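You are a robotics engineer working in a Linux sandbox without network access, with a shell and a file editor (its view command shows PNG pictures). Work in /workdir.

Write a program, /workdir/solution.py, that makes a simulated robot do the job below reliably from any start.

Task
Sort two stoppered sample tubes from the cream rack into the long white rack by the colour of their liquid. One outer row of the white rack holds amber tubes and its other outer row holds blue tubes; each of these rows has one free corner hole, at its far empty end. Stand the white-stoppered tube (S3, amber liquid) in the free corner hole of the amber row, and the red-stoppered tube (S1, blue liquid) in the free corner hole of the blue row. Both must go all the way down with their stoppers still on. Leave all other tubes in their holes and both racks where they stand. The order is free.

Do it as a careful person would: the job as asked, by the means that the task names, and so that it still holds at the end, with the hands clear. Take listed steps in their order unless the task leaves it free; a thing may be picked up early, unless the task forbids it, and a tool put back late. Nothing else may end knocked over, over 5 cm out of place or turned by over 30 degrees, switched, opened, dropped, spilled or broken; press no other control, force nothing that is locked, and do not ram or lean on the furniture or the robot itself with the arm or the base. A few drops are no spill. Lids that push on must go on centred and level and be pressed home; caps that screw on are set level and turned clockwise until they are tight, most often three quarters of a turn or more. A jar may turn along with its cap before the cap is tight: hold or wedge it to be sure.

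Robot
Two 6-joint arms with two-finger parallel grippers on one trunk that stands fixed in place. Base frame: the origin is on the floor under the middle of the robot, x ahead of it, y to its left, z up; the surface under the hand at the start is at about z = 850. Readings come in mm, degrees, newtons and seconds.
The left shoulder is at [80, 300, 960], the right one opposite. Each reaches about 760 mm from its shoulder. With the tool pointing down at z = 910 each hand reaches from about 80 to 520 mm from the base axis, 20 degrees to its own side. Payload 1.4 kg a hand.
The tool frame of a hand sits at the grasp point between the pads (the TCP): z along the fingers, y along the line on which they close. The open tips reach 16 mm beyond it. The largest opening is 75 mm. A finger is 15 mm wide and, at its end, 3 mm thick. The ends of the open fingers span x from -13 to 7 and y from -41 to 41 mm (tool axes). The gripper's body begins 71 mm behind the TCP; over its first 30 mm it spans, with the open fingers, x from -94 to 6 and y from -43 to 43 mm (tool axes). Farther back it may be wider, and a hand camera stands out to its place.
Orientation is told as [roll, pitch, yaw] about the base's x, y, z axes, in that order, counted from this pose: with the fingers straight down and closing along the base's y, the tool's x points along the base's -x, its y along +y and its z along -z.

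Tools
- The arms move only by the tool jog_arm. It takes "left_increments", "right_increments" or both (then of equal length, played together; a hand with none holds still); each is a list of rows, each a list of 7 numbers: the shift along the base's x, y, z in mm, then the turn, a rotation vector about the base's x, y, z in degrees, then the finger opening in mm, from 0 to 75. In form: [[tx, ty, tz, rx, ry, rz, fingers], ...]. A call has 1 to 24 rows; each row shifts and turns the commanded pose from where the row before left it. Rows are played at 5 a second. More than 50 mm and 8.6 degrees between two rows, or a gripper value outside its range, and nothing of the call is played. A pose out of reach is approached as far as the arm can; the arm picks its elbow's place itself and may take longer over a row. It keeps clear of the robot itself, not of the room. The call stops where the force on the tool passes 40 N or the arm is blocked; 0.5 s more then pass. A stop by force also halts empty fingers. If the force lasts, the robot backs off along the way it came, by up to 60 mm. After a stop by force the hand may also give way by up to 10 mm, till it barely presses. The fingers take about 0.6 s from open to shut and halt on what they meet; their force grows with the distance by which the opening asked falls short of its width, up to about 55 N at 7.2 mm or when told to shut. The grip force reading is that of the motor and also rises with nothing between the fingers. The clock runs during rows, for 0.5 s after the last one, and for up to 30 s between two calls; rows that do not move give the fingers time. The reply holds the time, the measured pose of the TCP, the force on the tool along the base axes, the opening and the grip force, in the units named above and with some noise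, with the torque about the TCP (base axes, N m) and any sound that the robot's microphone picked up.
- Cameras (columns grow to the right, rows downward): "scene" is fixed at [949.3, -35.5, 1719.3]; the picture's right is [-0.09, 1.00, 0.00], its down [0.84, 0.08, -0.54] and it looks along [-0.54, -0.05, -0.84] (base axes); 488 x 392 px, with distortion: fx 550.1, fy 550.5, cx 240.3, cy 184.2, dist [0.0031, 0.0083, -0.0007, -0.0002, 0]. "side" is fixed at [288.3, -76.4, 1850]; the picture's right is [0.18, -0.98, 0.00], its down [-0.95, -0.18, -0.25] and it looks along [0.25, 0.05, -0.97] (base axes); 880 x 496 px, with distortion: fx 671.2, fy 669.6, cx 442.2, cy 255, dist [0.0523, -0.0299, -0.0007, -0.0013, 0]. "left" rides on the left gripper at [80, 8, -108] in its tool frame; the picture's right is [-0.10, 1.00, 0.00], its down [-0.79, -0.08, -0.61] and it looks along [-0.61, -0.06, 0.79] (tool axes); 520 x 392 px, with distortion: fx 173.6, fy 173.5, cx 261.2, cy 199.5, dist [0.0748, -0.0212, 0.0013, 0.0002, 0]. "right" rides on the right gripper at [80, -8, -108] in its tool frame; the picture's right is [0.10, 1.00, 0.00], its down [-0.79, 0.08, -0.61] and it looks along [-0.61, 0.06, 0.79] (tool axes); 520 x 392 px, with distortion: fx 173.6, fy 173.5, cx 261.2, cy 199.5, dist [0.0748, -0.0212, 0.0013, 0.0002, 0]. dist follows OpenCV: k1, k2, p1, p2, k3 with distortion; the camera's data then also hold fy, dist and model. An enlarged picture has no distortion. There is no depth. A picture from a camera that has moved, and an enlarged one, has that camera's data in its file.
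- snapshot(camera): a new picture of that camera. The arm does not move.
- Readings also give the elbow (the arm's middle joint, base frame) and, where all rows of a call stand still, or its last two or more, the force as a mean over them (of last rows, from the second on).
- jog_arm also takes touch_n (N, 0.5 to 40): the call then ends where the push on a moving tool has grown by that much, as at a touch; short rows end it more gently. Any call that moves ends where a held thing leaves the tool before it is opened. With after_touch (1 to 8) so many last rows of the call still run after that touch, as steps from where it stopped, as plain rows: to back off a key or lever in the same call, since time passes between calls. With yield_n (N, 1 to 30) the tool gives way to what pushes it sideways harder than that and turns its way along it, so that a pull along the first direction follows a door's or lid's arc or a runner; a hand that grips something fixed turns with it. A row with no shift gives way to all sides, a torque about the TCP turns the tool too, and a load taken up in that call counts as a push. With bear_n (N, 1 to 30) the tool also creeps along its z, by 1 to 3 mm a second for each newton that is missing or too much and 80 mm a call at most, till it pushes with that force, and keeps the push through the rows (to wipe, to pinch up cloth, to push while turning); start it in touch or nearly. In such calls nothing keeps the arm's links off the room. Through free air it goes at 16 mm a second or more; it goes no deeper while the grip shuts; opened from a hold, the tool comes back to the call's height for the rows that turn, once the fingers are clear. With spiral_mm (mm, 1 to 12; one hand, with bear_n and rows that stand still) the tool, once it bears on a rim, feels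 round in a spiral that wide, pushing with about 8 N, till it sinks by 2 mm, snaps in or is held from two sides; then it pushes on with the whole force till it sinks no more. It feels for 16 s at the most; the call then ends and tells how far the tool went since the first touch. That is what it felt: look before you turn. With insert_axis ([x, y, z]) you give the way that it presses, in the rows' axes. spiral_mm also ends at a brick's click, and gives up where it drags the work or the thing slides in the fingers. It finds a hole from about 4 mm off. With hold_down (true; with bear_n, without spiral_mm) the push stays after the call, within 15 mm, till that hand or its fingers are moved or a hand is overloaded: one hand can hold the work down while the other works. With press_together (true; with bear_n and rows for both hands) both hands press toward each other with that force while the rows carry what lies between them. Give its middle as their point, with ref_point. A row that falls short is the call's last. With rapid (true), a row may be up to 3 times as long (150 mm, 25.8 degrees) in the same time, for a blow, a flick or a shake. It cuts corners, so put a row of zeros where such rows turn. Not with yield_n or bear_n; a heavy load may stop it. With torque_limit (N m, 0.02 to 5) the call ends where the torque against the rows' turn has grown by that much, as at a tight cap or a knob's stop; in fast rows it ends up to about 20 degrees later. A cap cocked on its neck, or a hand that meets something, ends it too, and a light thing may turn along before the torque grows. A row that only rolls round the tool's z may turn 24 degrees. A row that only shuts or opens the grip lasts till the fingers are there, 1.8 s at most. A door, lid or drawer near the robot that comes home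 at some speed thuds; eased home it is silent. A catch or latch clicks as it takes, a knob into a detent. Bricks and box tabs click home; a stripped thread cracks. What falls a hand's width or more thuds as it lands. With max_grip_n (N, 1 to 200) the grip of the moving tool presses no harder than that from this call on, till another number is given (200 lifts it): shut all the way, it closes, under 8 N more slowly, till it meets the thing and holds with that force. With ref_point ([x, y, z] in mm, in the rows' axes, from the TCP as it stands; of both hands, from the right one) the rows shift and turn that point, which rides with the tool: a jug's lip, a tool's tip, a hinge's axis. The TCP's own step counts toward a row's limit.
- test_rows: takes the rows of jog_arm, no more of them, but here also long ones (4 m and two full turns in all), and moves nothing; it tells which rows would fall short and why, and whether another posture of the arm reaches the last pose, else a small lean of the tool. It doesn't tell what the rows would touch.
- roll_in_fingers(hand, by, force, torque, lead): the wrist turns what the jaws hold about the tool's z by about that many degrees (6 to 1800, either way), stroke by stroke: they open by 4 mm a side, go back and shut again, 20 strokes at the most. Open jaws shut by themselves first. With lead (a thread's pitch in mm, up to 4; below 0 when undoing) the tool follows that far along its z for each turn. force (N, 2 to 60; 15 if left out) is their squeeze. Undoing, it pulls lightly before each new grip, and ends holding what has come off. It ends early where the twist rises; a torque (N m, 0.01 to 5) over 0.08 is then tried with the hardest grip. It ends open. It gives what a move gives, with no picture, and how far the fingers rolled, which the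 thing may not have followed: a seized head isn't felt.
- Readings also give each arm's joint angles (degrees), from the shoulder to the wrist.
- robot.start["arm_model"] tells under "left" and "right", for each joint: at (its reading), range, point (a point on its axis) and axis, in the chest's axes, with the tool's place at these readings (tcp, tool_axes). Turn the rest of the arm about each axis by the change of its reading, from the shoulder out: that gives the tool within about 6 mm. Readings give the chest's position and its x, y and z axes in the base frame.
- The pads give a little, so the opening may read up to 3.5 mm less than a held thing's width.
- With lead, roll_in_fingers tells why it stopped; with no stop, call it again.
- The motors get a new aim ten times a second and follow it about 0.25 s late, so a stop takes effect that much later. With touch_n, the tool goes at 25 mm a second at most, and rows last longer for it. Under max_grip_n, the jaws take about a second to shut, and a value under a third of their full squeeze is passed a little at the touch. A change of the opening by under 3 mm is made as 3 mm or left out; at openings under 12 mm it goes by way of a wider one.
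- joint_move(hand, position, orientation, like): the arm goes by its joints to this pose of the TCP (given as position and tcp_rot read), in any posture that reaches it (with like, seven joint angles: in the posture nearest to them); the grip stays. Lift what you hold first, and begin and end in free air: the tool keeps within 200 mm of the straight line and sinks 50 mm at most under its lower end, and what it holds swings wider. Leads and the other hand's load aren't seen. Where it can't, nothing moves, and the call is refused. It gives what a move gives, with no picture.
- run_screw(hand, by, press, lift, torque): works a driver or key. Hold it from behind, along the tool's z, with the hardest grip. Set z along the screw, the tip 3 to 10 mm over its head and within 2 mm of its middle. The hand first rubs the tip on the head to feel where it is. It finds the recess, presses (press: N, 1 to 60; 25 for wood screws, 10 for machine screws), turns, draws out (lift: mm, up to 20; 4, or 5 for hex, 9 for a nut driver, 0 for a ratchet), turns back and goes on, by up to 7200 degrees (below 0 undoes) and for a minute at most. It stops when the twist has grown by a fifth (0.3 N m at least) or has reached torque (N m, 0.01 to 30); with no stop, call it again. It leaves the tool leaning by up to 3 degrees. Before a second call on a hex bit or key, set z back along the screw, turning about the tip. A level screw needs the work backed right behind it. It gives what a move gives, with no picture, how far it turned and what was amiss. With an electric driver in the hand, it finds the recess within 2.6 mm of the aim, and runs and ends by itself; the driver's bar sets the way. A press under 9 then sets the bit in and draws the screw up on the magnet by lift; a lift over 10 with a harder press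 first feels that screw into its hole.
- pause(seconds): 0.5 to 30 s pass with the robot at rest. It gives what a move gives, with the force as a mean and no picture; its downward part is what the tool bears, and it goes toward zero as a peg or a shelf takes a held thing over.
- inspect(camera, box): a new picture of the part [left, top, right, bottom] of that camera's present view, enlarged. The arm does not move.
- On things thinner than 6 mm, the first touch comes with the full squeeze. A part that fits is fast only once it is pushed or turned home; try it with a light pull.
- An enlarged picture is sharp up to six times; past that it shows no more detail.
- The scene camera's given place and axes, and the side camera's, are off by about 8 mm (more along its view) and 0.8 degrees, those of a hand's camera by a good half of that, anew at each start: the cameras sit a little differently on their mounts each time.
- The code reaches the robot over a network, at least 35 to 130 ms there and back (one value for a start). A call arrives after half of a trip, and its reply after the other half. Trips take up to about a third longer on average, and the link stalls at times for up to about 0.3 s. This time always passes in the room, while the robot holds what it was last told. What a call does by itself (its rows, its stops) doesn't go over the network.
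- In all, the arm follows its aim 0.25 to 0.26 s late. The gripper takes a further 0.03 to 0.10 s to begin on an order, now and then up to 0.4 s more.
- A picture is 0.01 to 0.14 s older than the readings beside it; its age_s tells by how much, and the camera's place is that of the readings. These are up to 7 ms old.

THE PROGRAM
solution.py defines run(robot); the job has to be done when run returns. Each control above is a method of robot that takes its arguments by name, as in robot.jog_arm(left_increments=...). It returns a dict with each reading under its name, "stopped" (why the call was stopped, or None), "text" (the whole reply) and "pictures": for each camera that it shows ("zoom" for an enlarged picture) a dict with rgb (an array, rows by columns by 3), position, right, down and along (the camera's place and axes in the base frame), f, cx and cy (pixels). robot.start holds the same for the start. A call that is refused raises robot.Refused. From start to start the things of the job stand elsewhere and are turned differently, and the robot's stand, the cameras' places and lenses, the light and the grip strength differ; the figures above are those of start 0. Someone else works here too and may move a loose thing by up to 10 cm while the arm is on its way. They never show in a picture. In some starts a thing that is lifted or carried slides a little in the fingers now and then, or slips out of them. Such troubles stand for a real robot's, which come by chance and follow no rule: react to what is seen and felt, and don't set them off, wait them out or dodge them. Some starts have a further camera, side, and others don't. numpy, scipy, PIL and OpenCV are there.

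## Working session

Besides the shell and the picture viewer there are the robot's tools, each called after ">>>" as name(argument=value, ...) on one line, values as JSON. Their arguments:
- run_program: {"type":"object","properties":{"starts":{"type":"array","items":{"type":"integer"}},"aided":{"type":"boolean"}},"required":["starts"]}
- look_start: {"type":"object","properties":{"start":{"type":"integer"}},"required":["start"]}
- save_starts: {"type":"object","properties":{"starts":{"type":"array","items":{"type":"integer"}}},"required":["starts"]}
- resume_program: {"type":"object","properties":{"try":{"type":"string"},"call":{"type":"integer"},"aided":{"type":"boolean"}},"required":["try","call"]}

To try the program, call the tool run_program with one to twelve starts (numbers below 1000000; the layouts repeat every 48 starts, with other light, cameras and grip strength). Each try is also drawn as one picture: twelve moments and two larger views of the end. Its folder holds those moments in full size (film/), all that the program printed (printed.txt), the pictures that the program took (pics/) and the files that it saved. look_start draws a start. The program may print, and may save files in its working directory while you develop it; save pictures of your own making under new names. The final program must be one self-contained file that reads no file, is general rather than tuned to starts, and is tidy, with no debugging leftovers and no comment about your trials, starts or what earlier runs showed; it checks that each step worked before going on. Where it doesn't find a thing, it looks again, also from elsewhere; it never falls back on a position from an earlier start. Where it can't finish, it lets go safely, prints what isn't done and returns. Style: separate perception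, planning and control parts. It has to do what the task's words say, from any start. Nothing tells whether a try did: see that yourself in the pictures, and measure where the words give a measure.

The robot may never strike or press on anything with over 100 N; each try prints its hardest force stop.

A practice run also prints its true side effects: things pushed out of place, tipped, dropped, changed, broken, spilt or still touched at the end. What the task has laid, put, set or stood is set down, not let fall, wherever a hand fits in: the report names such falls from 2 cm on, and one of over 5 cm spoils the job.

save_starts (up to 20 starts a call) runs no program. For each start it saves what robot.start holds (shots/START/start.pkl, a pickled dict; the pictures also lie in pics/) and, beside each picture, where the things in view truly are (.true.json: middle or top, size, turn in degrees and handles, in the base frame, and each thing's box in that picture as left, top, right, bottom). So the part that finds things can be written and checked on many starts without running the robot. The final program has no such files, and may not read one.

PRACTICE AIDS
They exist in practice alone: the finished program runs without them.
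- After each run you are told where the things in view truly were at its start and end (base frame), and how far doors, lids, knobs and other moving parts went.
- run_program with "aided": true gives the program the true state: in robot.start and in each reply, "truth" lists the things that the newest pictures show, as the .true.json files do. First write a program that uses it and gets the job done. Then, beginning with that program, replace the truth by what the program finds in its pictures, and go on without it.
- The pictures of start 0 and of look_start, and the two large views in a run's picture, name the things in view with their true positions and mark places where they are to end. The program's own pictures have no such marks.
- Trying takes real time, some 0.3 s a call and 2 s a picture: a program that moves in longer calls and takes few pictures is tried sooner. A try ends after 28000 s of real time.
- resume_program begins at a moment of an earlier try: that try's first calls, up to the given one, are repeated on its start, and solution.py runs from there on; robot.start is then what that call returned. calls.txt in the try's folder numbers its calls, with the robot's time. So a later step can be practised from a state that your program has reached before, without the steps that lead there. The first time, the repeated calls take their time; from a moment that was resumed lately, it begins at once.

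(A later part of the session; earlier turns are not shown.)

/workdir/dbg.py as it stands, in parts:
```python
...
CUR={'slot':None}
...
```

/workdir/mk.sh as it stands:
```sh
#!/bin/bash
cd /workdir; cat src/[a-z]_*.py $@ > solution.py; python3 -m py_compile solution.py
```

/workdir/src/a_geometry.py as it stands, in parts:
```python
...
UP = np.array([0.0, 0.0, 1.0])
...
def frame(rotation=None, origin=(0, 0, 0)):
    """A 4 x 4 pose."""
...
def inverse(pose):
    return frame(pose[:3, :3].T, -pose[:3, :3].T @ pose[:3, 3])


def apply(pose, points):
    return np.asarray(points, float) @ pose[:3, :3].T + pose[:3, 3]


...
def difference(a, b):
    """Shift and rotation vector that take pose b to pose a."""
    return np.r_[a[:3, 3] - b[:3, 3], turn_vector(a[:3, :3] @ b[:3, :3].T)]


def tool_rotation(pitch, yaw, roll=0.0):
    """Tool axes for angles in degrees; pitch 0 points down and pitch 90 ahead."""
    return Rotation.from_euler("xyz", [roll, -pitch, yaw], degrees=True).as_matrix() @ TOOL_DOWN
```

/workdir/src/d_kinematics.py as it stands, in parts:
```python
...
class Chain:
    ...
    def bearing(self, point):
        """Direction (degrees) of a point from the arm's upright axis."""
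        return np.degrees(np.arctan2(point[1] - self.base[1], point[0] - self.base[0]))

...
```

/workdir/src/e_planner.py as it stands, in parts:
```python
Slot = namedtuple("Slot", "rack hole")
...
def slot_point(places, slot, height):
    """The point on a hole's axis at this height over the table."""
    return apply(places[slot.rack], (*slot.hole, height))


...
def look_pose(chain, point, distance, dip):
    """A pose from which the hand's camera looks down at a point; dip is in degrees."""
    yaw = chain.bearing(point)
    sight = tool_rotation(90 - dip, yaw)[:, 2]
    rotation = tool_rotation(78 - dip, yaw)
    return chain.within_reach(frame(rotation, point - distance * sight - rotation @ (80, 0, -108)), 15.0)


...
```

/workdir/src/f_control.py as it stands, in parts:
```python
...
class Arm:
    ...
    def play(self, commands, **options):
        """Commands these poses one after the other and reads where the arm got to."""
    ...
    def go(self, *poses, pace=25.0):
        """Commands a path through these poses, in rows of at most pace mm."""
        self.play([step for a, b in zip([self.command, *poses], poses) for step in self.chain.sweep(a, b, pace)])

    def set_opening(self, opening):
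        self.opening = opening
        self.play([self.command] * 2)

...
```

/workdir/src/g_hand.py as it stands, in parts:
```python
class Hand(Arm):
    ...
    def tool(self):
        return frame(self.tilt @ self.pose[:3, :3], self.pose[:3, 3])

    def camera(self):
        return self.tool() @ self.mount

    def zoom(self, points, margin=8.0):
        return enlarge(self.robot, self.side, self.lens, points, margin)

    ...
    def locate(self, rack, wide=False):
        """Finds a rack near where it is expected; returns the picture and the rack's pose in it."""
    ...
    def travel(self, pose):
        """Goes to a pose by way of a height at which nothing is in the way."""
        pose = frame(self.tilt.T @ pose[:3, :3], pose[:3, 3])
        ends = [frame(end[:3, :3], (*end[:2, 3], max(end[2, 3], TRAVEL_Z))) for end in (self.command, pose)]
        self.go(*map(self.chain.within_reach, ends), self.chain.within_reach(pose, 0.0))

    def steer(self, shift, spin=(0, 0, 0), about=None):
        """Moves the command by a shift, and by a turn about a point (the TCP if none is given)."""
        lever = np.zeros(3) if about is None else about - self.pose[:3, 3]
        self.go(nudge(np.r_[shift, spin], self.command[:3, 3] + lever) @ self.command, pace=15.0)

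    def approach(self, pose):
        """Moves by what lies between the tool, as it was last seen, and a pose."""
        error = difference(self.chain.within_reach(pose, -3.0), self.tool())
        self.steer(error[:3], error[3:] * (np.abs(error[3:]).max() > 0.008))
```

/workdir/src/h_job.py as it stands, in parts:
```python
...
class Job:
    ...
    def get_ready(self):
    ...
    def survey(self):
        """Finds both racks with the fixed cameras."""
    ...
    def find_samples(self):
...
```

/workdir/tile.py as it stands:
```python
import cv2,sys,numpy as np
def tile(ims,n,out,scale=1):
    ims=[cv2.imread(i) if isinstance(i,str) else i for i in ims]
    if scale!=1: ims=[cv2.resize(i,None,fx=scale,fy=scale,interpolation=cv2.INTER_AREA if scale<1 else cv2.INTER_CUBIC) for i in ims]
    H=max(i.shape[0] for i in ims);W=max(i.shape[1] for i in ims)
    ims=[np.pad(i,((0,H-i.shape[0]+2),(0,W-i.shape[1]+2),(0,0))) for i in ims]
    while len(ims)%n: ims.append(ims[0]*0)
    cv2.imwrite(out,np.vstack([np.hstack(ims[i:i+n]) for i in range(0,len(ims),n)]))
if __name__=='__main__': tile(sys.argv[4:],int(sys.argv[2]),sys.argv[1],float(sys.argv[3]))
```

```bash
cd /workdir && cat src/g_hand.py src/h_job.py dbg.py; cat dev.py; cat t4.py
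```

```text
class Hand(Arm):
    """An arm that steers by its camera.

    The motors read a pose that is some way off, so each hand keeps its own places for the racks,
    and the tilt that sets the racks upright in its pictures.
    """

    def __init__(self, robot, side):
        super().__init__(robot, side)
        self.lens = View(robot.start["pictures"][side])
        self.mount = inverse(self.pose) @ self.lens.pose
        self.camera_y = self.mount[1, 3]
        self.tilt = np.eye(3)
        self.places = {}
        self.held = None        # pose on the tool of the tube in the fingers

    def tool(self):
        return frame(self.tilt @ self.pose[:3, :3], self.pose[:3, 3])

    def camera(self):
        return self.tool() @ self.mount

    def zoom(self, points, margin=8.0):
        return enlarge(self.robot, self.side, self.lens, points, margin)

    def snapshot(self):
        return View(self.robot.snapshot(camera=self.side)["pictures"][self.side])

    def calibrate(self):
        """Finds where the camera sits on the tool; the fingers have to be open before something light."""
        tips = [[FINGER_EDGE, side * 42, z] for side in (-1, 1) for z in (-25, FINGER_REACH + 8)]
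        mount = find_mount(self.zoom(apply(inverse(self.mount), tips)), self.mount, self.width)
        if mount is not None:
            self.mount = mount
        return mount is not None

    def note(self, rack, seen):
        """Takes in that the rack has this pose in the camera's frame."""
        place = self.pose @ self.mount @ seen
        self.tilt = turn_onto(place[:3, 2], UP)
        place = nudge(np.r_[0, 0, 0, turn_vector(self.tilt)], self.pose[:3, 3]) @ place
        shift = frame(None, place[:3, 3] - self.places[rack][:3, 3])
        self.places = {other: place if other is rack else shift @ pose for other, pose in self.places.items()}

    def locate(self, rack, wide=False):
        """Finds a rack near where it is expected; returns the picture and the rack's pose in it."""
        expected = inverse(self.camera()) @ self.places[rack]
        for swing in (0.2,) if wide else (0.0, 0.12):
            pose = fit_rack(self.snapshot(), rack, expected, swing)[0] if swing else expected
            points = apply(pose, rack.edges[:, :3])
            points = points[self.lens.inside(self.lens.pixels(points), -20)]
            if len(points) < 60:
                continue
            view = self.zoom(points)
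            pose, score = fit_rack(view, rack, pose, 0.02 if swing else 0.04)
            if score > GOOD_FIT:
                self.note(rack, pose)
                return view, pose
        raise Trouble(f"the {self.side} camera doesn't see the {rack.name} rack where it should be")

    def measure_tube(self, colour):
        """Finds how the tube lies in the fingers, from a whole view of it and then from its two ends."""
        for parts, spread in ((((-25, 125),), (2.0, 1.0, 6.0, 0.03, 0.08)),
                              (((75, 118), (-14, 30)), (1.5, 0.5, 0.7, 0.005, 0.025))):
            in_camera = inverse(self.mount) @ self.held
            sights = [(self.zoom(apply(in_camera, np.outer(part, UP)), 4.0), self.mount) for part in parts]
            axis = self.held[:3, 2]
            across = unit(np.cross((0, 1, 0), axis))
            pivot = frame(np.c_[across, np.cross(axis, across), axis], apply(self.held, 80 * UP))
            held, edges, liquid = TubeFit(sights, colour, self.held, pivot, (*spread, 0.001)).best()
            if edges < 0.45 or liquid < 0.1:
                raise Trouble("the tube doesn't show between the fingers")
            self.held = held

    def travel(self, pose):
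        """Goes to a pose by way of a height at which nothing is in the way."""
        pose = frame(self.tilt.T @ pose[:3, :3], pose[:3, 3])
        ends = [frame(end[:3, :3], (*end[:2, 3], max(end[2, 3], TRAVEL_Z))) for end in (self.command, pose)]
        self.go(*map(self.chain.within_reach, ends), self.chain.within_reach(pose, 0.0))

    def steer(self, shift, spin=(0, 0, 0), about=None):
        """Moves the command by a shift, and by a turn about a point (the TCP if none is given)."""
        lever = np.zeros(3) if about is None else about - self.pose[:3, 3]
        self.go(nudge(np.r_[shift, spin], self.command[:3, 3] + lever) @ self.command, pace=15.0)

    def approach(self, pose):
        """Moves by what lies between the tool, as it was last seen, and a pose."""
        error = difference(self.chain.within_reach(pose, -3.0), self.tool())
        self.steer(error[:3], error[3:] * (np.abs(error[3:]).max() > 0.008))


def pick(hand, plan, slot, colour):
    """Takes a tube by its glass, just under the stopper, and draws it out of its rack."""
    def goal(height):
        bottom = slot_point(hand.places, slot, slot.rack.seat + height)
        return grip_pose(hand.chain, bottom, plan.pitch, plan.pick_turn)

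    def settle(height, sideways, upward, gain):
        for _ in range(8):
            error = difference(goal(height), hand.tool())[:3]
            if np.hypot(*error[:2]) < sideways and abs(error[2]) < upward:
                return
            hand.steer(gain * error)
            hand.locate(slot.rack)
        if np.linalg.norm(error) > 2 * np.hypot(sideways, upward):
            raise Trouble("the hand doesn't come to rest at the tube")

    hand.opening = 44.0
    hand.go(hand.chain.within_reach(frame(None, 20 * UP) @ goal(58), 0.0))
    hand.approach(goal(58))
    hand.locate(slot.rack)
    hand.approach(goal(52))
    hand.locate(slot.rack)
    settle(50, 3.0, 8.0, 0.9)
    hand.opening = PICK_OPENING
    for height in (34, 18, 7):
        hand.approach(goal(height))
        hand.locate(slot.rack)
    for lower in (0, 3):
        settle(-lower, 1.6, 1.8, 0.75)
        hand.grip()
        if GLASS_WIDTHS[0] < hand.width < GLASS_WIDTHS[1]:
            break
        hand.set_opening(PICK_OPENING)
        hand.locate(slot.rack)
    else:
        raise Trouble("the fingers don't close on the glass")
    hand.locate(slot.rack)
    gripped = hand.tool()
    hand.held = inverse(gripped) @ frame(None, slot_point(hand.places, slot, slot.rack.seat))
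    depth = slot.rack.top - slot.rack.seat
    for height in (0.35 * depth, 0.75 * depth, depth + 20):
        hand.steer(gripped[:3, 3] + height * UP - hand.pose[:3, 3])


def align(hand, plan, slot, colour):
    """Brings the held tube upright, its bottom just over a hole."""
    def goal(height):
        return carry_pose(hand.chain, slot_point(hand.places, slot, slot.rack.top + height), hand.held, plan.place_turn)

    hand.approach(goal(24))
    hand.locate(slot.rack)
    hand.measure_tube(colour)
    for _ in range(3):
        hand.approach(goal(16))
        hand.locate(slot.rack)
        if np.linalg.norm((hand.tool() @ hand.held)[:2, 2]) < 0.014:
            break
    for step in range(12):
        error = slot_point(hand.places, slot, slot.rack.top + 7) - apply(hand.tool(), hand.held[:3, 3])
        if np.hypot(*error[:2]) < 0.7 + 0.08 * step and -5 < error[2] < 4:
            return
        hand.steer(error * (0.7, 0.7, 0.7 if abs(error[2]) > 3.5 else 0))
        hand.locate(slot.rack)
    raise Trouble("the tube doesn't come to rest over its hole")


def lower(hand, plan, slot):
    """Lowers an aligned tube into its hole as far as the hand fits; False if it sticks on the way."""
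    rack = slot.rack
    end = rack.seat + release_height(hand.chain, hand.camera_y, hand.places, slot, hand.held, plan.place_turn)

    def tube():
        return inverse(hand.places[rack]) @ hand.tool() @ hand.held

    lag = 0.0
    for _ in range(40):
        height = tube()[2, 3]
        if height < end + 2.0:
            return True
        if lag > 8.0:
            return height < rack.guide - 10
        entering = any(-6 < height - plate < 10 for plate in (rack.top, rack.guide))
        drop = min(4.0 if entering else 8.0, 0.7 * (height - end))
        guided = apply(tube(), np.clip(1.5 * (rack.top - height), 0, 70) * UP)
        sideways = hand.places[rack][:3, :2] @ (slot.hole - guided[:2])
        hand.steer(0.5 * sideways * (np.linalg.norm(sideways) > 0.4) - drop * UP)
        hand.locate(rack)
        sunk = height - tube()[2, 3]
        lag = max(lag + drop - sunk - 0.7, 0.0) if height - sunk < rack.top + 1.5 else 0.0
    return False


def place(hand, plan, slot, colour):
    """Stands the held tube in a slot and backs away."""
    hand.travel(look_pose(hand.chain, slot_point(hand.places, slot, slot.rack.top), 250.0, 40.0))
    hand.locate(slot.rack, wide=True)
    hand.measure_tube(colour)
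    hand.go(hand.chain.within_reach(
        carry_pose(hand.chain, slot_point(hand.places, slot, slot.rack.top + 58), hand.held, plan.place_turn), 0.0))
    hand.locate(slot.rack)
    for _ in range(4):
        align(hand, plan, slot, colour)
        if lower(hand, plan, slot):
            break
        back_out(hand, slot)
    else:
        raise Trouble("the tube sticks in its hole")
    hand.set_opening(RELEASE_OPENING)
    hand.held = None
    hand.steer(35 * UP - 20 * hand.tool()[:3, 2])


def back_out(hand, slot):
    """Draws the held tube up till it is clear of its hole."""
    for _ in range(8):
        error = slot_point(hand.places, slot, slot.rack.top + 16) - apply(hand.tool(), hand.held[:3, 3])
        if error[2] < 6:
            return
        hand.steer((*(0.5 * error[:2]), min(error[2], 22)))
        hand.locate(slot.rack)


# ----------------------------------------------------------------------------- the job

NAMES = {BLUE: "S1 (blue, red stopper)", AMBER: "S3 (amber, white stopper)"}


class Job:
    def __init__(self, robot):
        self.robot = robot
        self.hands = [Hand(robot, side) for side in ("left", "right")]
        self.cream, self.white = cream_rack(), None
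        self.slots = {}     # where each sample is known to stand

    def park(self, hand):
        yaw = 40.0 if hand.side == "left" else -10.0
        hand.travel(frame(tool_rotation(65, yaw), hand.chain.base + turn(np.radians(yaw) * UP) @ (420, 0, TRAVEL_Z + 10)))

    def get_ready(self):
        for hand in self.hands:
            hand.go(frame(None, 90 * UP) @ hand.command)
            for pitch, yaw in ((80, 0), (92, 0), (80, 15), (80, -15), (65, 0)):
                hand.go(frame(tool_rotation(pitch, yaw), hand.chain.base + (470, 0, TRAVEL_Z + 10)))
                if hand.calibrate():
                    break
            self.park(hand)

    def survey(self):
        """Finds both racks with the fixed cameras."""
        whites = [self.white] if self.white else [white_rack(), white_rack(mirrored=True)]
        places = {}
        for models in ([self.cream], whites):
            for camera in [name for name in ("side", "scene") if name in self.robot.start["pictures"]]:
                whole = View(self.robot.snapshot(camera=camera)["pictures"][camera])
                score, rack, pose = search_rack(self.robot, camera, whole, models)
                if score > GOOD_FIT:
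                    places[rack] = standing(whole.pose @ pose)
                    break
            else:
                raise Trouble(f"the {models[0].name} rack isn't seen")
        self.white = list(places)[1]
        for hand in self.hands:
            hand.places = dict(places)

    def find_samples(self):
        middle = Slot(self.cream, (0, 0))
        hand = min(self.hands, key=lambda hand: np.linalg.norm(hand.places[self.cream][:3, 3] - hand.chain.base))
        hand.travel(look_pose(hand.chain, slot_point(hand.places, middle, 60), 250.0, 35.0))
        view, pose = hand.locate(self.cream, wide=True)
        tubes, samples = read_rack(view, self.cream, pose)
        self.cream.tubes = {hole: self.cream.seat + TUBE_LENGTH + STOPPER_HEIGHT * (hole in samples.values())
                            for hole in tubes}
        self.slots = {colour: Slot(self.cream, hole) for colour, hole in samples.items()}

    def transfer(self, colour):
        source, target = self.slots[colour], Slot(self.white, self.white.goals[colour])
        plans = [plan_transfer(hand, hand.places, source, target) for hand in self.hands]
        plan = min(filter(None, plans), key=lambda plan: plan.cost, default=None)
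        if plan is None:
            raise Trouble("neither hand reaches both holes")
        hand = plan.hand
        for other in self.hands:
            if other is not hand:
                self.park(other)
        hand.travel(look_pose(hand.chain, slot_point(hand.places, source, source.rack.top), 250.0, 35.0))
        hand.locate(source.rack, wide=True)
        plan = plan_transfer(hand, hand.places, source, target) or plan
        pick(hand, plan, source, colour)
        del source.rack.tubes[source.hole]
        place(hand, plan, target, colour)
        target.rack.tubes[target.hole] = target.rack.seat + TUBE_LENGTH + STOPPER_HEIGHT

    def run(self):
        self.get_ready()
        self.survey()
        self.find_samples()
        for colour in (BLUE, AMBER):
            self.transfer(colour)
        for hand in self.hands:
            self.park(hand)


def run(robot):
    Job(robot).run()


# ---- development logging
import pickle,time,traceback,functools
np.set_printoptions(precision=1,suppress=True,linewidth=200)
LOG=open('log.txt','w'); T0=time.time(); DATA=[]; CALLS=[0]; LAST={}
def log(*a): print(f'[{CALLS[0]}]',*a,file=LOG,flush=True)
def wrap(owner,name,after):
    old=getattr(owner,name) if isinstance(owner,type) else globals()[name]
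    @functools.wraps(old)
    def new(*a,**k):
        r=old(*a,**k); after(r,*a,**k); return r
    setattr(owner,name,new) if isinstance(owner,type) else globals().__setitem__(name,new)
def announce(name):
    old=globals()[name]
    def new(*a,**k):
        log('>>',name); CUR['slot']=next((x for x in a if isinstance(x,Slot)),None); r=old(*a,**k); log('<<',name,r); return r
    globals()[name]=new
CUR={'slot':None}
for n in ('pick','align','lower','back_out','place'): announce(n)
wrap(None,'fit_rack',lambda r,*a,**k:LAST.setdefault('s',[]).append(round(float(r[1]),2)))
def state(h):
    s=CUR['slot']; o=''
    if s:
        if h.held is None:
            T=h.tool(); e=apply(T,GRIP_POINT)-slot_point(h.places,s,s.rack.seat); o=f'grip pt {turn(-np.radians(h.chain.bearing(T[:3,3]))*UP)@e} pitch {np.degrees(np.arccos(-T[2,2])):.1f}'
        else:
            T=inverse(h.places[s.rack])@h.tool()@h.held; o=f'tip {T[:3,3]-np.r_[s.hole,s.rack.top]} lean {np.degrees(T[:2,2])}'
    return o+f' lead {difference(h.command,h.pose)[:3]} w {h.width} spare {h.chain.spare_reach(h.command):.0f}'
wrap(Hand,'locate',lambda r,h,rack,wide=False:log(h.side[0],rack.name,LAST.pop('s',None),state(h),(f'place {h.places[rack][:3,3]} tilt {np.degrees(turn_vector(h.tilt))}' if wide else '')))
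wrap(TubeFit,'best',lambda r,f:log('  tube',round(r[1],2),round(r[2],2),'moved tip',apply(inverse(f.pivot)@r[0],0*UP)-apply(inverse(f.pivot)@f.start,0*UP),'top',apply(inverse(f.pivot)@r[0],100*UP)-apply(inverse(f.pivot)@f.start,100*UP)))
wrap(Hand,'calibrate',lambda r,h:log('mount',h.side,r,h.mount[:3,3]))
wrap(Arm,'grip',lambda r,h:log('grip',h.width))
wrap(None,'search_rack',lambda r,robot,cam,whole,models:log('search',cam,models[0].name,LAST.pop('s',None),None if r[1] is None else ((whole.pose@r[2])[:3,3],np.degrees(turn_vector((whole.pose@r[2])[:3,:3])))))
wrap(None,'read_rack',lambda r,*a:log('contents',np.array(r[0]).tolist(),{k:np.array(v).tolist() for k,v in r[1].items()}))
wrap(None,'plan_transfer',lambda r,h,*a:log('plan',h.side,r and (round(r.cost),*r[2:])))
wrap(Trouble,'__init__',lambda r,s,*a:log('TROUBLE',*a,LAST.pop('s',None)))
class Proxy:
    def __init__(s,robot): s._r=robot; s.start=robot.start; s.Refused=robot.Refused
    def __getattr__(s,n):
        def call(**k):
            CALLS[0]+=1; r=getattr(s._r,n)(**k)
            if r.get('stopped'): log('STOPPED',r['stopped'])
            for line in r['text'].splitlines():
                if any(w in line for w in ('sound','thud','click','heard','short')): log('TEXT',line[:200])
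            return r
        return call
_run=run
def run(robot):
    try: _run(Proxy(robot))
    except Exception: log(traceback.format_exc()); print(traceback.format_exc()[-300:])
    log('real',round(time.time()-T0))
import glob,pickle,json,time,os
for _f in sorted(glob.glob('/workdir/src/[a-z]_*.py')): exec(compile(open(_f).read(),_f,'exec'))
from tile import tile
np.set_printoptions(precision=1,suppress=True,linewidth=170)
def draw(view,T,P,up=2,col=(0,0,255),im=None):
    if im is None: im=cv2.resize(view.rgb[:,:,::-1],None,fx=up,fy=up,interpolation=cv2.INTER_CUBIC)
    for u in (view.pixels(apply(T,P[:,:3]))+.5)*up-.5:
        if np.abs(u).max()<5000: cv2.circle(im,tuple((u*16).astype(int).tolist()),12,col,-1,cv2.LINE_AA,4)
    return im
def truth(s):
    for c in ('scene','side','left','right'):
        for t in json.load(open(f'/workdir/shots/{s%48}/pics/000_{c}.true.json'))['things']:
            if t['name']=='cream tube rack':
                p=np.array(t['centre']); p[2]=850; return {'cream':p,'white':p+[164.3,-240,0]}
from dev import *
import sys
tile([cv2.imread(f'{sys.argv[1]}/pics/{int(n):03d}_zoom.png')[::-1,::-1] for n in sys.argv[2:]],3,'v/a.png')
```

```bash
cd /workdir && cat runs/013_start9/log.txt; ls runs/013_start9/pics | tail -20; cat tile.py; ls runs; cat shots/9/pics/000_side.true.json | head -80
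```

```text
[3] mount left True [  86.8    8.8 -112.7]
[7] mount right True [  82.3   -6.3 -106.7]
[10] search side cream [0.87] (array([400.1, 137.8, 855. ]), array([-0.4,  0.2,  0.2]))
[12] search side white [0.93, 0.77, 0.59, 0.71] (array([ 563.1, -101.5,  858.5]), array([-0.5, -0.1,  0.3]))
[15] l cream [0.81, 0.85]  lead [ 0.2  0.5 -0.8] w 74.9 spare 199 place [395.  138.6 854.8] tilt [1. 1. 0.]
[15] contents [[-13.0, 13.0], [-13.0, 65.0], [13.0, -13.0], [13.0, 39.0]] {0: [-13.0, 65.0], 1: [-13.0, 13.0]}
[15] plan left (13, 58, 0, 0)
[15] plan right (39, 74, -24, 0)
[19] l cream [0.84, 0.87]  lead [ 0.4 -0.4 -2.2] w 74.9 spare 217 place [395.9 139.9 854. ] tilt [0.7 1.1 0. ]
[19] plan left (13, 58, 0, 0)
[19] >> pick
[22] l cream [0.87] grip pt [  0.5   1.5 127.7] pitch 57.6 lead [ 1.5  0.3 -4.7] w 43.9 spare 278 
[24] l cream [0.86] grip pt [ -0.6   1.4 120.5] pitch 57.5 lead [ 1.6 -1.  -2.9] w 43.9 spare 283 
[26] l cream [0.88] grip pt [  1.6   1.1 104.4] pitch 57.7 lead [ 0.2 -0.3 -2.8] w 29.9 spare 296 
[28] l cream [0.87] grip pt [-0.4 -0.2 87.7] pitch 57.7 lead [ 1.   0.1 -2.6] w 29.9 spare 310 
[30] l cream [0.85] grip pt [-0.  -0.2 77.3] pitch 57.7 lead [ 1.   0.1 -2.8] w 29.9 spare 318 
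[32] l cream [0.85] grip pt [ 0.3 -0.1 72.1] pitch 57.7 lead [ 0.8  0.3 -2.8] w 29.9 spare 322 
[34] l cream [0.85] grip pt [-0.7 -0.1 69.3] pitch 57.6 lead [ 1.1 -0.1 -1.5] w 29.9 spare 324 
[35] grip 12.5
[37] l cream [0.85] grip pt [-0.6 -0.1 69. ] pitch 57.5 lead [ 1.1 -0.2 -1.2] w 29.6 spare 324 
[39] l cream [0.85] grip pt [-0.2 -0.1 68.7] pitch 57.7 lead [ 1.  -0.8 -2.1] w 29.6 spare 325 
[40] grip 12.5
[42] l cream [0.84] grip pt [ 0.2  0.2 68.1] pitch 57.8 lead [ 0.5 -0.5 -1.7] w 30.4 spare 325 
[42] TROUBLE the fingers don't close on the glass None
[42] Traceback (most recent call last):
  File "solution.py", line 1195, in run
    try: _run(Proxy(robot))
         ~~~~^^^^^^^^^^^^^^
  File "solution.py", line 1145, in run
    Job(robot).run()
    ~~~~~~~~~~~~~~^^
  File "solution.py", line 1139, in run
    self.transfer(colour)
    ~~~~~~~~~~~~~^^^^^^^^
  File "solution.py", line 1129, in transfer
    pick(hand, plan, source, colour)
    ~~~~^^^^^^^^^^^^^^^^^^^^^^^^^^^^
  File "solution.py", line 1162, in new
    log('>>',name); CUR['slot']=next((x for x in a if isinstance(x,Slot)),None); r=old(*a,**k); log('<<',name,r); return r
                                                                                   ~~~^^^^^^^^
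  File "solution.py", line 977, in pick
    raise Trouble("the fingers don't close on the glass")
<run_path>.Trouble: the fingers don't close on the glass

[42] real 61
027_zoom.json
027_zoom.png
029_zoom.json
029_zoom.png
032_zoom.json
032_zoom.png
034_zoom.json
034_zoom.png
036_zoom.json
036_zoom.png
038_zoom.json
038_zoom.png
040_zoom.json
040_zoom.png
044_zoom.json
044_zoom.png
046_zoom.json
046_zoom.png
050_zoom.json
050_zoom.png
import cv2,sys,numpy as np
def tile(ims,n,out,scale=1):
    ims=[cv2.imread(i) if isinstance(i,str) else i for i in ims]
    if scale!=1: ims=[cv2.resize(i,None,fx=scale,fy=scale,interpolation=cv2.INTER_AREA if scale<1 else cv2.INTER_CUBIC) for i in ims]
    H=max(i.shape[0] for i in ims);W=max(i.shape[1] for i in ims)
    ims=[np.pad(i,((0,H-i.shape[0]+2),(0,W-i.shape[1]+2),(0,0))) for i in ims]
    while len(ims)%n: ims.append(ims[0]*0)
    cv2.imwrite(out,np.vstack([np.hstack(ims[i:i+n]) for i in range(0,len(ims),n)]))
if __name__=='__main__': tile(sys.argv[4:],int(sys.argv[2]),sys.argv[1],float(sys.argv[3]))
003_start0
004_start0
005_start9
006_start11
006_start8
007_start11
008_start0
009_start0
010_start9
011_start9
012_start9
013_start9
{"time_s": 0.0, "things": [{"name": "sample tube", "centre": [383.0, 154.0, 905.0], "size": [12.0, 12.0, 100.0], "yaw": -90.0, "tilt": 1, "foot_top_z": [855.0, 955.0], "box": [345, 212, 357, 229]}, {"name": "white rack back row hole 15", "top": [592.0, -206.0, 887.0], "size": [14.0, 14.0], "yaw": -90.0}, {"name": "sample tube", "centre": [383.0, 206.0, 905.0], "size": [12.0, 12.0, 100.0], "yaw": -90.0, "tilt": 1, "foot_top_z": [855.0, 955.0], "box": [317, 191, 330, 209]}, {"name": "white rack front row hole 1", "top": [526.0, 6.0, 887.0], "size": [14.0, 14.0], "yaw": -90.0}, {"name": "tube stopper", "centre":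 [383.0, 206.0, 957.0], "size": [14.0, 14.0, 19.0], "yaw": -90.0, "tilt": 1, "foot_top_z": [947.0, 966.0], "box": [313, 182, 325, 195]}, {"name": "glass test tube", "centre": [408.0, 179.0, 905.0], "size": [12.0, 12.0, 100.0], "yaw": -90.0, "tilt": 1, "foot_top_z": [855.0, 955.0], "box": [342, 184, 355, 205]}, {"name": "cream tube rack", "centre": [396.0, 140.0, 881.0], "size": [168.0, 66.0, 62.0], "yaw": -90.0, "tilt": 0, "foot_top_z": [850.0, 912.0], "box": [306, 174, 427, 286]}, {"name": "tube stopper", "centre": [383.0, 154.0, 957.0], "size": [14.0, 14.0, 19.0], "yaw": -90.0, "tilt": 1, "foot_top_z": [947.0, 966.0], "box": [342, 203, 353, 216]}, {"name": "glass test tube", "centre": [528.0, -206.0, 937.0], "size": [12.0, 12.0, 100.0], "yaw": -90.0, "tilt": 1, "foot_top_z": [887.0, 988.0], "box": [614, 270, 642, 302]}, {"name": "glass test tube", "centre": [408.0, 128.0, 905.0], "size": [12.0, 12.0, 100.0], "yaw": -90.0, "tilt": 1, "foot_top_z": [855.0, 955.0], "box": [370, 205, 383, 226]}, {"name": "glass test tube", "centre": [528.0, -191.0, 937.0], "size": [12.0, 12.0, 100.0], "yaw": -90.0, "tilt": 1, "foot_top_z": [887.0, 988.0], "box": [605, 264, 631, 296]}, {"name": "glass test tube", "centre": [528.0, -176.0, 937.0], "size": [12.0, 12.0, 100.0], "yaw": -90.0, "tilt": 1, "foot_top_z": [887.0, 988.0], "box": [595, 257, 620, 290]}, {"name": "glass test tube", "centre": [528.0, -161.0, 937.0], "size": [12.0, 12.0, 100.0], "yaw": -90.0, "tilt": 1, "foot_top_z": [887.0, 988.0], "box": [586, 251, 610, 283]}, {"name": "glass test tube", "centre": [527.0, -145.0, 937.0], "size": [12.0, 12.0, 100.0], "yaw": -90.0, "tilt": 1, "foot_top_z": [887.0, 988.0], "box": [577, 244, 600, 277]}, {"name": "glass test tube", "centre": [527.0, -130.0, 937.0], "size": [12.0, 12.0, 100.0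], "yaw": -90.0, "tilt": 1, "foot_top_z": [887.0, 988.0], "box": [568, 237, 591, 271]}, {"name": "blank tube", "centre": [383.0, 76.0, 905.0], "size": [12.0, 12.0, 100.0], "yaw": -90.0, "tilt": 1, "foot_top_z": [855.0, 955.0], "box": [388, 239, 400, 260]}]}
```

```bash
cd /workdir && python3 t4.py runs/013_start9 17 36 38 40 44 46; cat runs/013_start9/calls.txt | tail -14 | cut -c1-260; ls runs/013_start9/pics | tr '\n' ' '; ls runs/013_start9/film
```

```text
29 37.8 s jog_arm
30 37.9 s inspect
31 38.8 s jog_arm
32 38.9 s inspect
33 39.9 s jog_arm
34 40.0 s inspect
35 43.3 s jog_arm
36 44.5 s jog_arm
37 44.6 s inspect
38 45.4 s jog_arm
39 45.5 s inspect
40 48.8 s jog_arm
41 50.0 s jog_arm
42 50.1 s inspect
000_left.json 000_left.png 000_right.json 000_right.png 000_scene.json 000_scene.png 000_side.json 000_side.png 004_zoom.json 004_zoom.png 009_zoom.json 009_zoom.png 012_side.json 012_side.png 013_zoom.json 013_zoom.png 014_side.json 014_side.png 015_zoom.json 015_zoom.png 018_left.json 018_left.png 019_zoom.json 019_zoom.png 023_left.json 023_left.png 024_zoom.json 024_zoom.png 027_zoom.json 027_zoom.png 029_zoom.json 029_zoom.png 032_zoom.json 032_zoom.png 034_zoom.json 034_zoom.png 036_zoom.json 036_zoom.png 038_zoom.json 038_zoom.png 040_zoom.json 040_zoom.png 044_zoom.json 044_zoom.png 046_zoom.json 046_zoom.png 050_zoom.json 050_zoom.png 00_0s.png
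01_5s.png
02_10s.png
03_10s.png
04_16s.png
05_23s.png
06_30s.png
07_36s.png
08_43s.png
09_43s.png
10_49s.png
11_50s.png[ WARN:0@0.478] global loadsave.cpp:275 findDecoder imread_('runs/013_start9/pics/017_zoom.png'): can't open/read file: check file path/integrity
Traceback (most recent call last):
  File "/workdir/t4.py", line 3, in <module>
    tile([cv2.imread(f'{sys.argv[1]}/pics/{int(n):03d}_zoom.png')[::-1,::-1] for n in sys.argv[2:]],3,'v/a.png')
          ~~~~~~~~~~~~~~~~~~~~~~~~~~~~~~~~~~~~~~~~~~~~~~~~~~~~~~~^^^^^^^^^^^
TypeError: 'NoneType' object is not subscriptable
```

```bash
cd /workdir && python3 t4.py runs/013_start9 19 36 40 44 46 50
```

```text
(no output)
```

View /workdir/v/a.png

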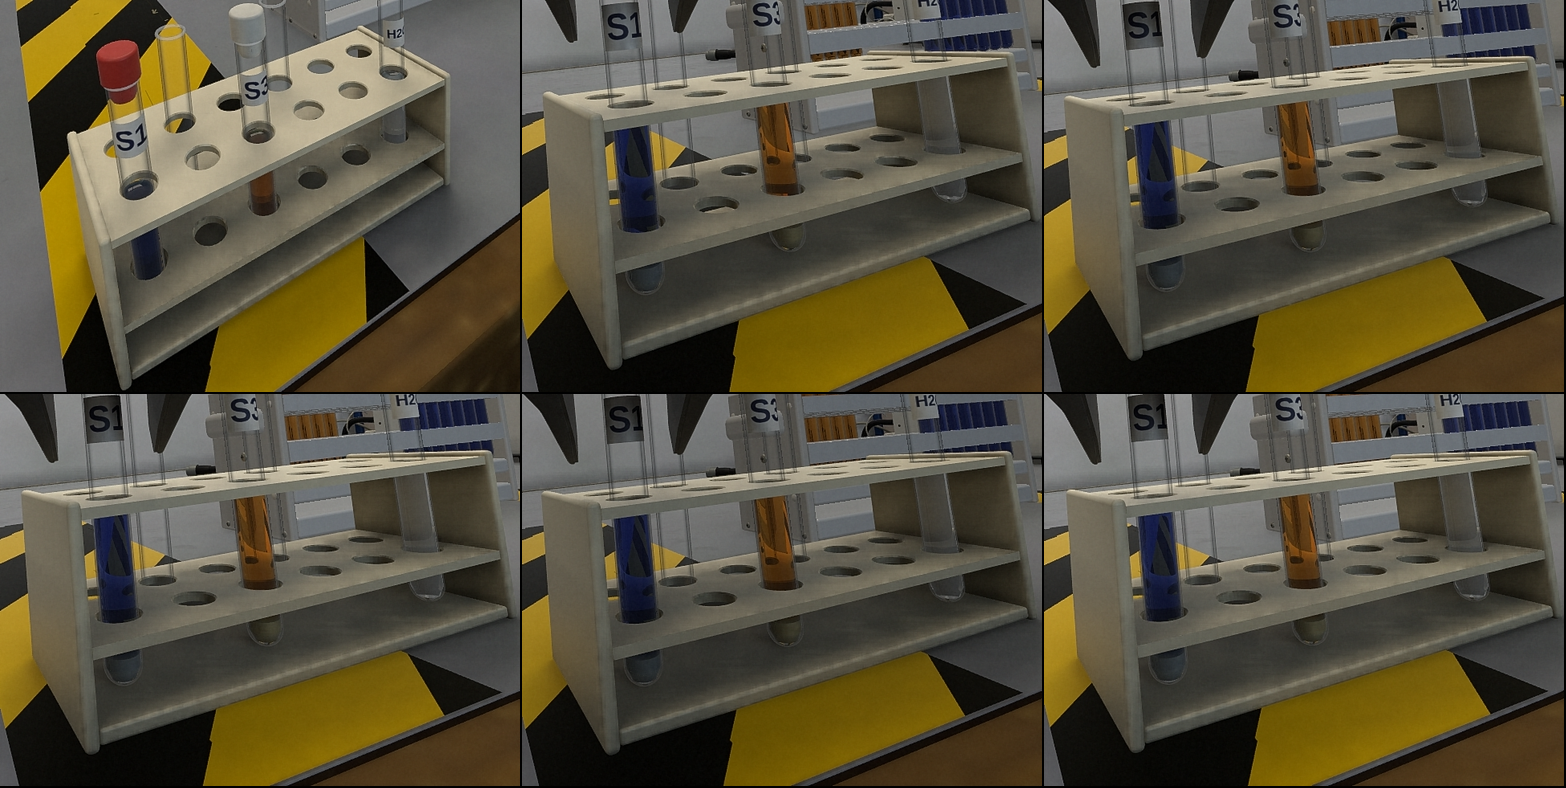

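```bash
cd /workdir && cat runs/011_start9/printed.txt | head -60; cat runs/011_start9/log.txt 2>/dev/null | head -60; cat exp7.py | head -80; ls
```

```text
right True [  82.3   -6.3 -106.7]
left True [  86.8    8.8 -112.7]
60 0 0 at [ 0.3 -0.6  0.6] widths [13.5, 13.5, 13.3, 13.0, 12.7]
60 -12 0 at [  1.5   1.2 -12.5] widths [12.7, 12.7, 12.2, 12.0]
60 -20 0 at [ -0.7   0.2 -19.8] widths [12.0, 12.0, 11.7, 11.7, 11.4]
60 -20 8 at [ -7.4   0.6 -20.7] widths [11.2, 11.2, 11.2, 11.2]
60 -12 12 at [-12.    0.1 -13.4] widths [10.9, 10.9, 10.9, 10.9]
60 8 0 at [ 0.4 -0.2  8. ] widths [13.8, 13.8, 13.5, 13.3]
60 16 0 at [-0.   0.4 16. ] widths [13.5, 13.5, 13.0, 13.0]
30 -10 0 at [ 0.6 -1.  -7.3] widths [12.7, 12.5, 12.2, 12.0]
30 -20 0 at [ -0.2   0.6 -19.9] widths [11.2, 11.2, 11.2, 11.2]
80 -20 0 at [  1.4  -0.2 -19.9] widths [11.4, 11.4, 11.4, 11.2]
80 -15 8 at [ -9.    0.2 -15.2] widths [11.4, 11.4, 11.2, 10.9]
def run(robot):
    H,W=setup(robot)
    a=H['left']; src=[-13,65,105.5]
    a.go(pose_at(a,cream,src,45,up=80,back=30)); a.locate(cream,.18)
    for pitch,up,back in ((60,0,0),(60,-12,0),(60,-20,0),(60,-20,8),(60,-12,12),(60,8,0),(60,16,0),(30,-10,0),(30,-20,0),(80,-20,0),(80,-15,8)):
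        a.opening=30
        a.go(a.as_read(pose_at(a,cream,src,pitch,up=40,back=back)))
        for u in (28,18,8,0):
            a.locate(cream,.04); a.reach(pose_at(a,cream,src,pitch,up=up+u,back=back))
        a.locate(cream,.04); e=rel(a,cream,src); ws=[]
        for f in (3,8,15,30)+((200,) if up in(0,-20) and pitch==60 and back==0 else ()):
            a.opening=0; a.play([a.command]*(8 if f==3 else 3),max_grip_n=f); ws.append(a.width)
        print(pitch,up,back,'at',e,'widths',ws); own(a,f'{pitch} {up} {back}',-40)
        a.set_opening(30)
    a.go(frame(None,[0,0,80])@a.command)
    save()
__pycache__
an1.py
an3.py
cal11.pkl
cal8.pkl
dbg.py
dev.py
exp1.py
exp2.py
exp3.py
exp4.py
exp5.py
exp6.py
exp7.py
exp8.py
exp_base.py
expb.py
geo1.py
geo2.py
geo3.py
geo_c.pkl
geo_init.pkl
geo_w.pkl
kin.py
mk.sh
mont.py
pics
plot.py
runs
shots
solution.py
src
start0
summ.py
t1.py
t10.py
t11.py
t12.py
t2.py
t3.py
t4.py
t5.py
t6.py
t7.py
t8.py
t9.py
t_fit.py
t_scan.py
tile.py
trk.py
v
```

```bash
cd /workdir && cat > exp9.py <<'EOF'

def _run(robot):
    job=Job(robot); job.get_ready(); job.survey(); job.find_samples()
    hand=job.hands[0]
    for hole in ((-13.,65.),(-13.,-65.)):
        slot=Slot(job.cream,hole); CUR['slot']=slot
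        hand.travel(look_pose(hand.chain, slot_point(hand.places, slot, 60), 250.0, 35.0)); hand.locate(job.cream,wide=True)
        def goal(pitch,h0,z0):
            bottom=slot_point(hand.places,slot,5.0); R=tool_rotation(pitch,hand.chain.bearing(bottom))
            return frame(R,bottom+h0*UP-R@(7,0,z0))
        hand.opening=30
        hand.go(goal(58,145,13.5))
        for h in (125,110,95,80): hand.approach(goal(58,h,13.5)); hand.locate(job.cream)
        for pitch,h0,z0 in ((58,69,13.5),(58,65,13.5),(58,61,13.5),(58,65,17),(58,69,17),(58,69,20),(58,73,20),(58,69,8),(58,65,4)):
            for _ in range(5):
                e=difference(goal(pitch,h0,z0),hand.tool())[:3]
                if np.abs(e).max()<0.8: break
                hand.steer(0.85*e); hand.locate(job.cream)
            ws=[]
            for f in (8,15,30):
                hand.opening=0; hand.play([hand.command]*(7 if f==8 else 3),max_grip_n=f); ws.append(hand.width)
            hand.locate(job.cream)
            e=difference(goal(pitch,h0,z0),hand.tool())[:3]
            print(hole,pitch,h0,z0,'err',e,ws)
            v=hand.zoom(apply(inverse(hand.camera()),[slot_point(hand.places,slot,z) for z in (62,120)]),4.0)
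            cv2.imwrite(f'g_{int(hole[1])}_{h0}_{z0}.png',v.rgb[::-1,::-1,::-1])
            hand.set_opening(30); hand.locate(job.cream)
        hand.steer(70*UP)
EOF
./mk.sh dbg.py exp9.py
```

```text
(no output)
```

>>> run_program(starts=[9])

```text
start 9: the program ran to its end; ended at 239 s after 289 calls; force stops 0; side effects: none; picture: runs/014_start9/film.png
truly, at the start (base frame, mm): sample tube middle [383.0, 154.0, 905.0], turned -90.0 degrees; white rack back row hole 15 top [592.0, -206.0, 887.0], turned -90.0 degrees; sample tube middle [383.0, 206.0, 905.0], turned -90.0 degrees; white rack front row hole 1 top [526.0, 6.0, 887.0], turned -90.0 degrees; tube stopper middle [383.0, 206.0, 957.0], turned -90.0 degrees; glass test tube middle [408.0, 179.0, 905.0], turned -90.0 degrees; cream tube rack middle [396.0, 140.0, 881.0], turned -90.0 degrees; tube stopper middle [383.0, 154.0, 957.0], turned -90.0 degrees; glass test tube middle [528.0, -206.0, 937.0], turned -90.0 degrees; glass test tube middle [408.0, 128.0, 905.0], turned -90.0 degrees; glass test tube middle [528.0, -191.0, 937.0], turned -90.0 degrees; glass test tube middle [528.0, -176.0, 937.0], turned -90.0 degrees; glass test tube middle [528.0, -161.0, 937.0], turned -90.0 degrees; glass test tube middle [527.0, -145.0, 937.0], turned -90.0 degrees; glass test tube middle [527.0, -130.0, 937.0], turned -90.0 degrees; blank tube middle [383.0, 76.0, 905.0], turned -90.0 degrees
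truly, at the end (base frame, mm): sample tube middle [381.0, 152.0, 905.0], turned -90.0 degrees; white rack back row hole 15 top [592.0, -206.0, 887.0], turned -90.0 degrees; sample tube middle [382.0, 204.0, 905.0], turned -92.0 degrees; white rack front row hole 1 top [526.0, 6.0, 887.0], turned -90.0 degrees; tube stopper middle [380.0, 152.0, 957.0], turned -90.0 degrees; blank tube middle [380.0, 74.0, 905.0], turned -73.0 degrees; glass test tube middle [407.0, 125.0, 905.0], turned -91.0 degrees; tube stopper middle [380.0, 204.0, 957.0], turned -92.0 degrees; cream tube rack middle [394.0, 139.0, 881.0], turned -91.0 degrees; glass test tube middle [408.0, 178.0, 905.0], turned -90.0 degrees; glass test tube middle [592.0, 7.0, 937.0], turned -90.0 degrees; glass test tube middle [592.0, -8.0, 937.0], turned -90.0 degrees; glass test tube middle [592.0, -23.0, 937.0], turned -90.0 degrees; glass test tube middle [592.0, -39.0, 937.0], turned -90.0 degrees; glass test tube middle [527.0, -115.0, 937.0], turned -90.0 degrees; glass test tube middle [528.0, -206.0, 937.0], turned -90.0 degrees
truly, parts that move: vortex mixer speed dial turns from 0 (shut) to 140 (open) degrees: 0 at the start, 0 to 0 on the way, 0 at the end; vortex mixer mode dial turns from 0 (shut) to 100 (open) degrees: 50 at the start, 50 to 50 on the way, 50 at the end; vortex mixer cup slides from 0 (shut) to 3 (open) mm: -0 at the start, -0 to -0 on the way, -0 at the end
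(-13.0, 65.0) 58 69 13.5 err [0.2 0.7 0.2] [12.5, 12.2, 12.2]
(-13.0, 65.0) 58 65 13.5 err [ 0.3 -0.3  2.3] [12.0, 11.7, 11.7]
(-13.0, 65.0) 58 61 13.5 err [ 0.8 -0.3  1.8] [11.4, 11.4, 11.2]
(-13.0, 65.0) 58 65 17 err [-0.   0.2 -1.2] [11.4, 11.2, 11.2]
(-13.0, 65.0) 58 69 17 err [-0.7  0.4 -1.6] [13.0, 12.5, 12.2]
(-13.0, 65.0) 58 69 20 err [ 1.7 -0.1  1.2] [11.4, 11.2, 10.9]
(-13.0, 65.0) 58 73 20 err [-0.9  0.1 -1.5] [11.2, 11.2, 11.2]
(-13.0, 65.0) 58 69 8 err [-0.1 -0.4  1. ] [12.2, 11.7, 11.7]
(-13.0, 65.0) 58 65 4 err [ 0.2 -0.5  0.9] [11.2, 11.2, 11.2]
(-13.0, -65.0) 58 69 13.5 err [0.  0.6 1.9] [11.7, 11.7, 11.7]
(-13.0, -65.0) 58 65 13.5 err [0.5 0.2 1.6] [12.0, 11.7, 11.7]
(-13.0, -65.0) 58 61 13.5 err [-1.   0.3  0.8] [11.7, 11.7, 11.4]
(-13.0, -65.0) 58 65 17 err [ 0.5 -0.4 -0.3] [11.7, 11.7, 11.4]
(-13.0, -65.0) 58 69 17 err [ 0.8 -1.1  0.7] [12.0, 11.7, 11.4]
(-13.0, -65.0) 58 69 20 err [-0.7  0.3 -2.3] [11.4, 11.4, 11.4]
(-13.0, -65.0) 58 73 20 err [1.  0.2 0.4] [11.7, 11.4, 11.2]
(-13.0, -65.0) 58 69 8 err [-1.5  0.9 -1.1] [11.4, 11.4, 11.4]
(-13.0, -65.0) 58 65 4 err [-0.5 -0.5  2. ] [11.4, 11.2, 10.9]
```

```bash
cd /workdir/runs/014_start9 && python3 ../../tile.py ../../v/a.png 3 1 g_65_69_13.5.png g_65_65_13.5.png g_65_61_13.5.png g_65_65_17.png g_65_69_17.png g_65_73_20.png g_65_69_8.png g_65_65_4.png g_-65_69_13.5.png
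```

```text
(no output)
```

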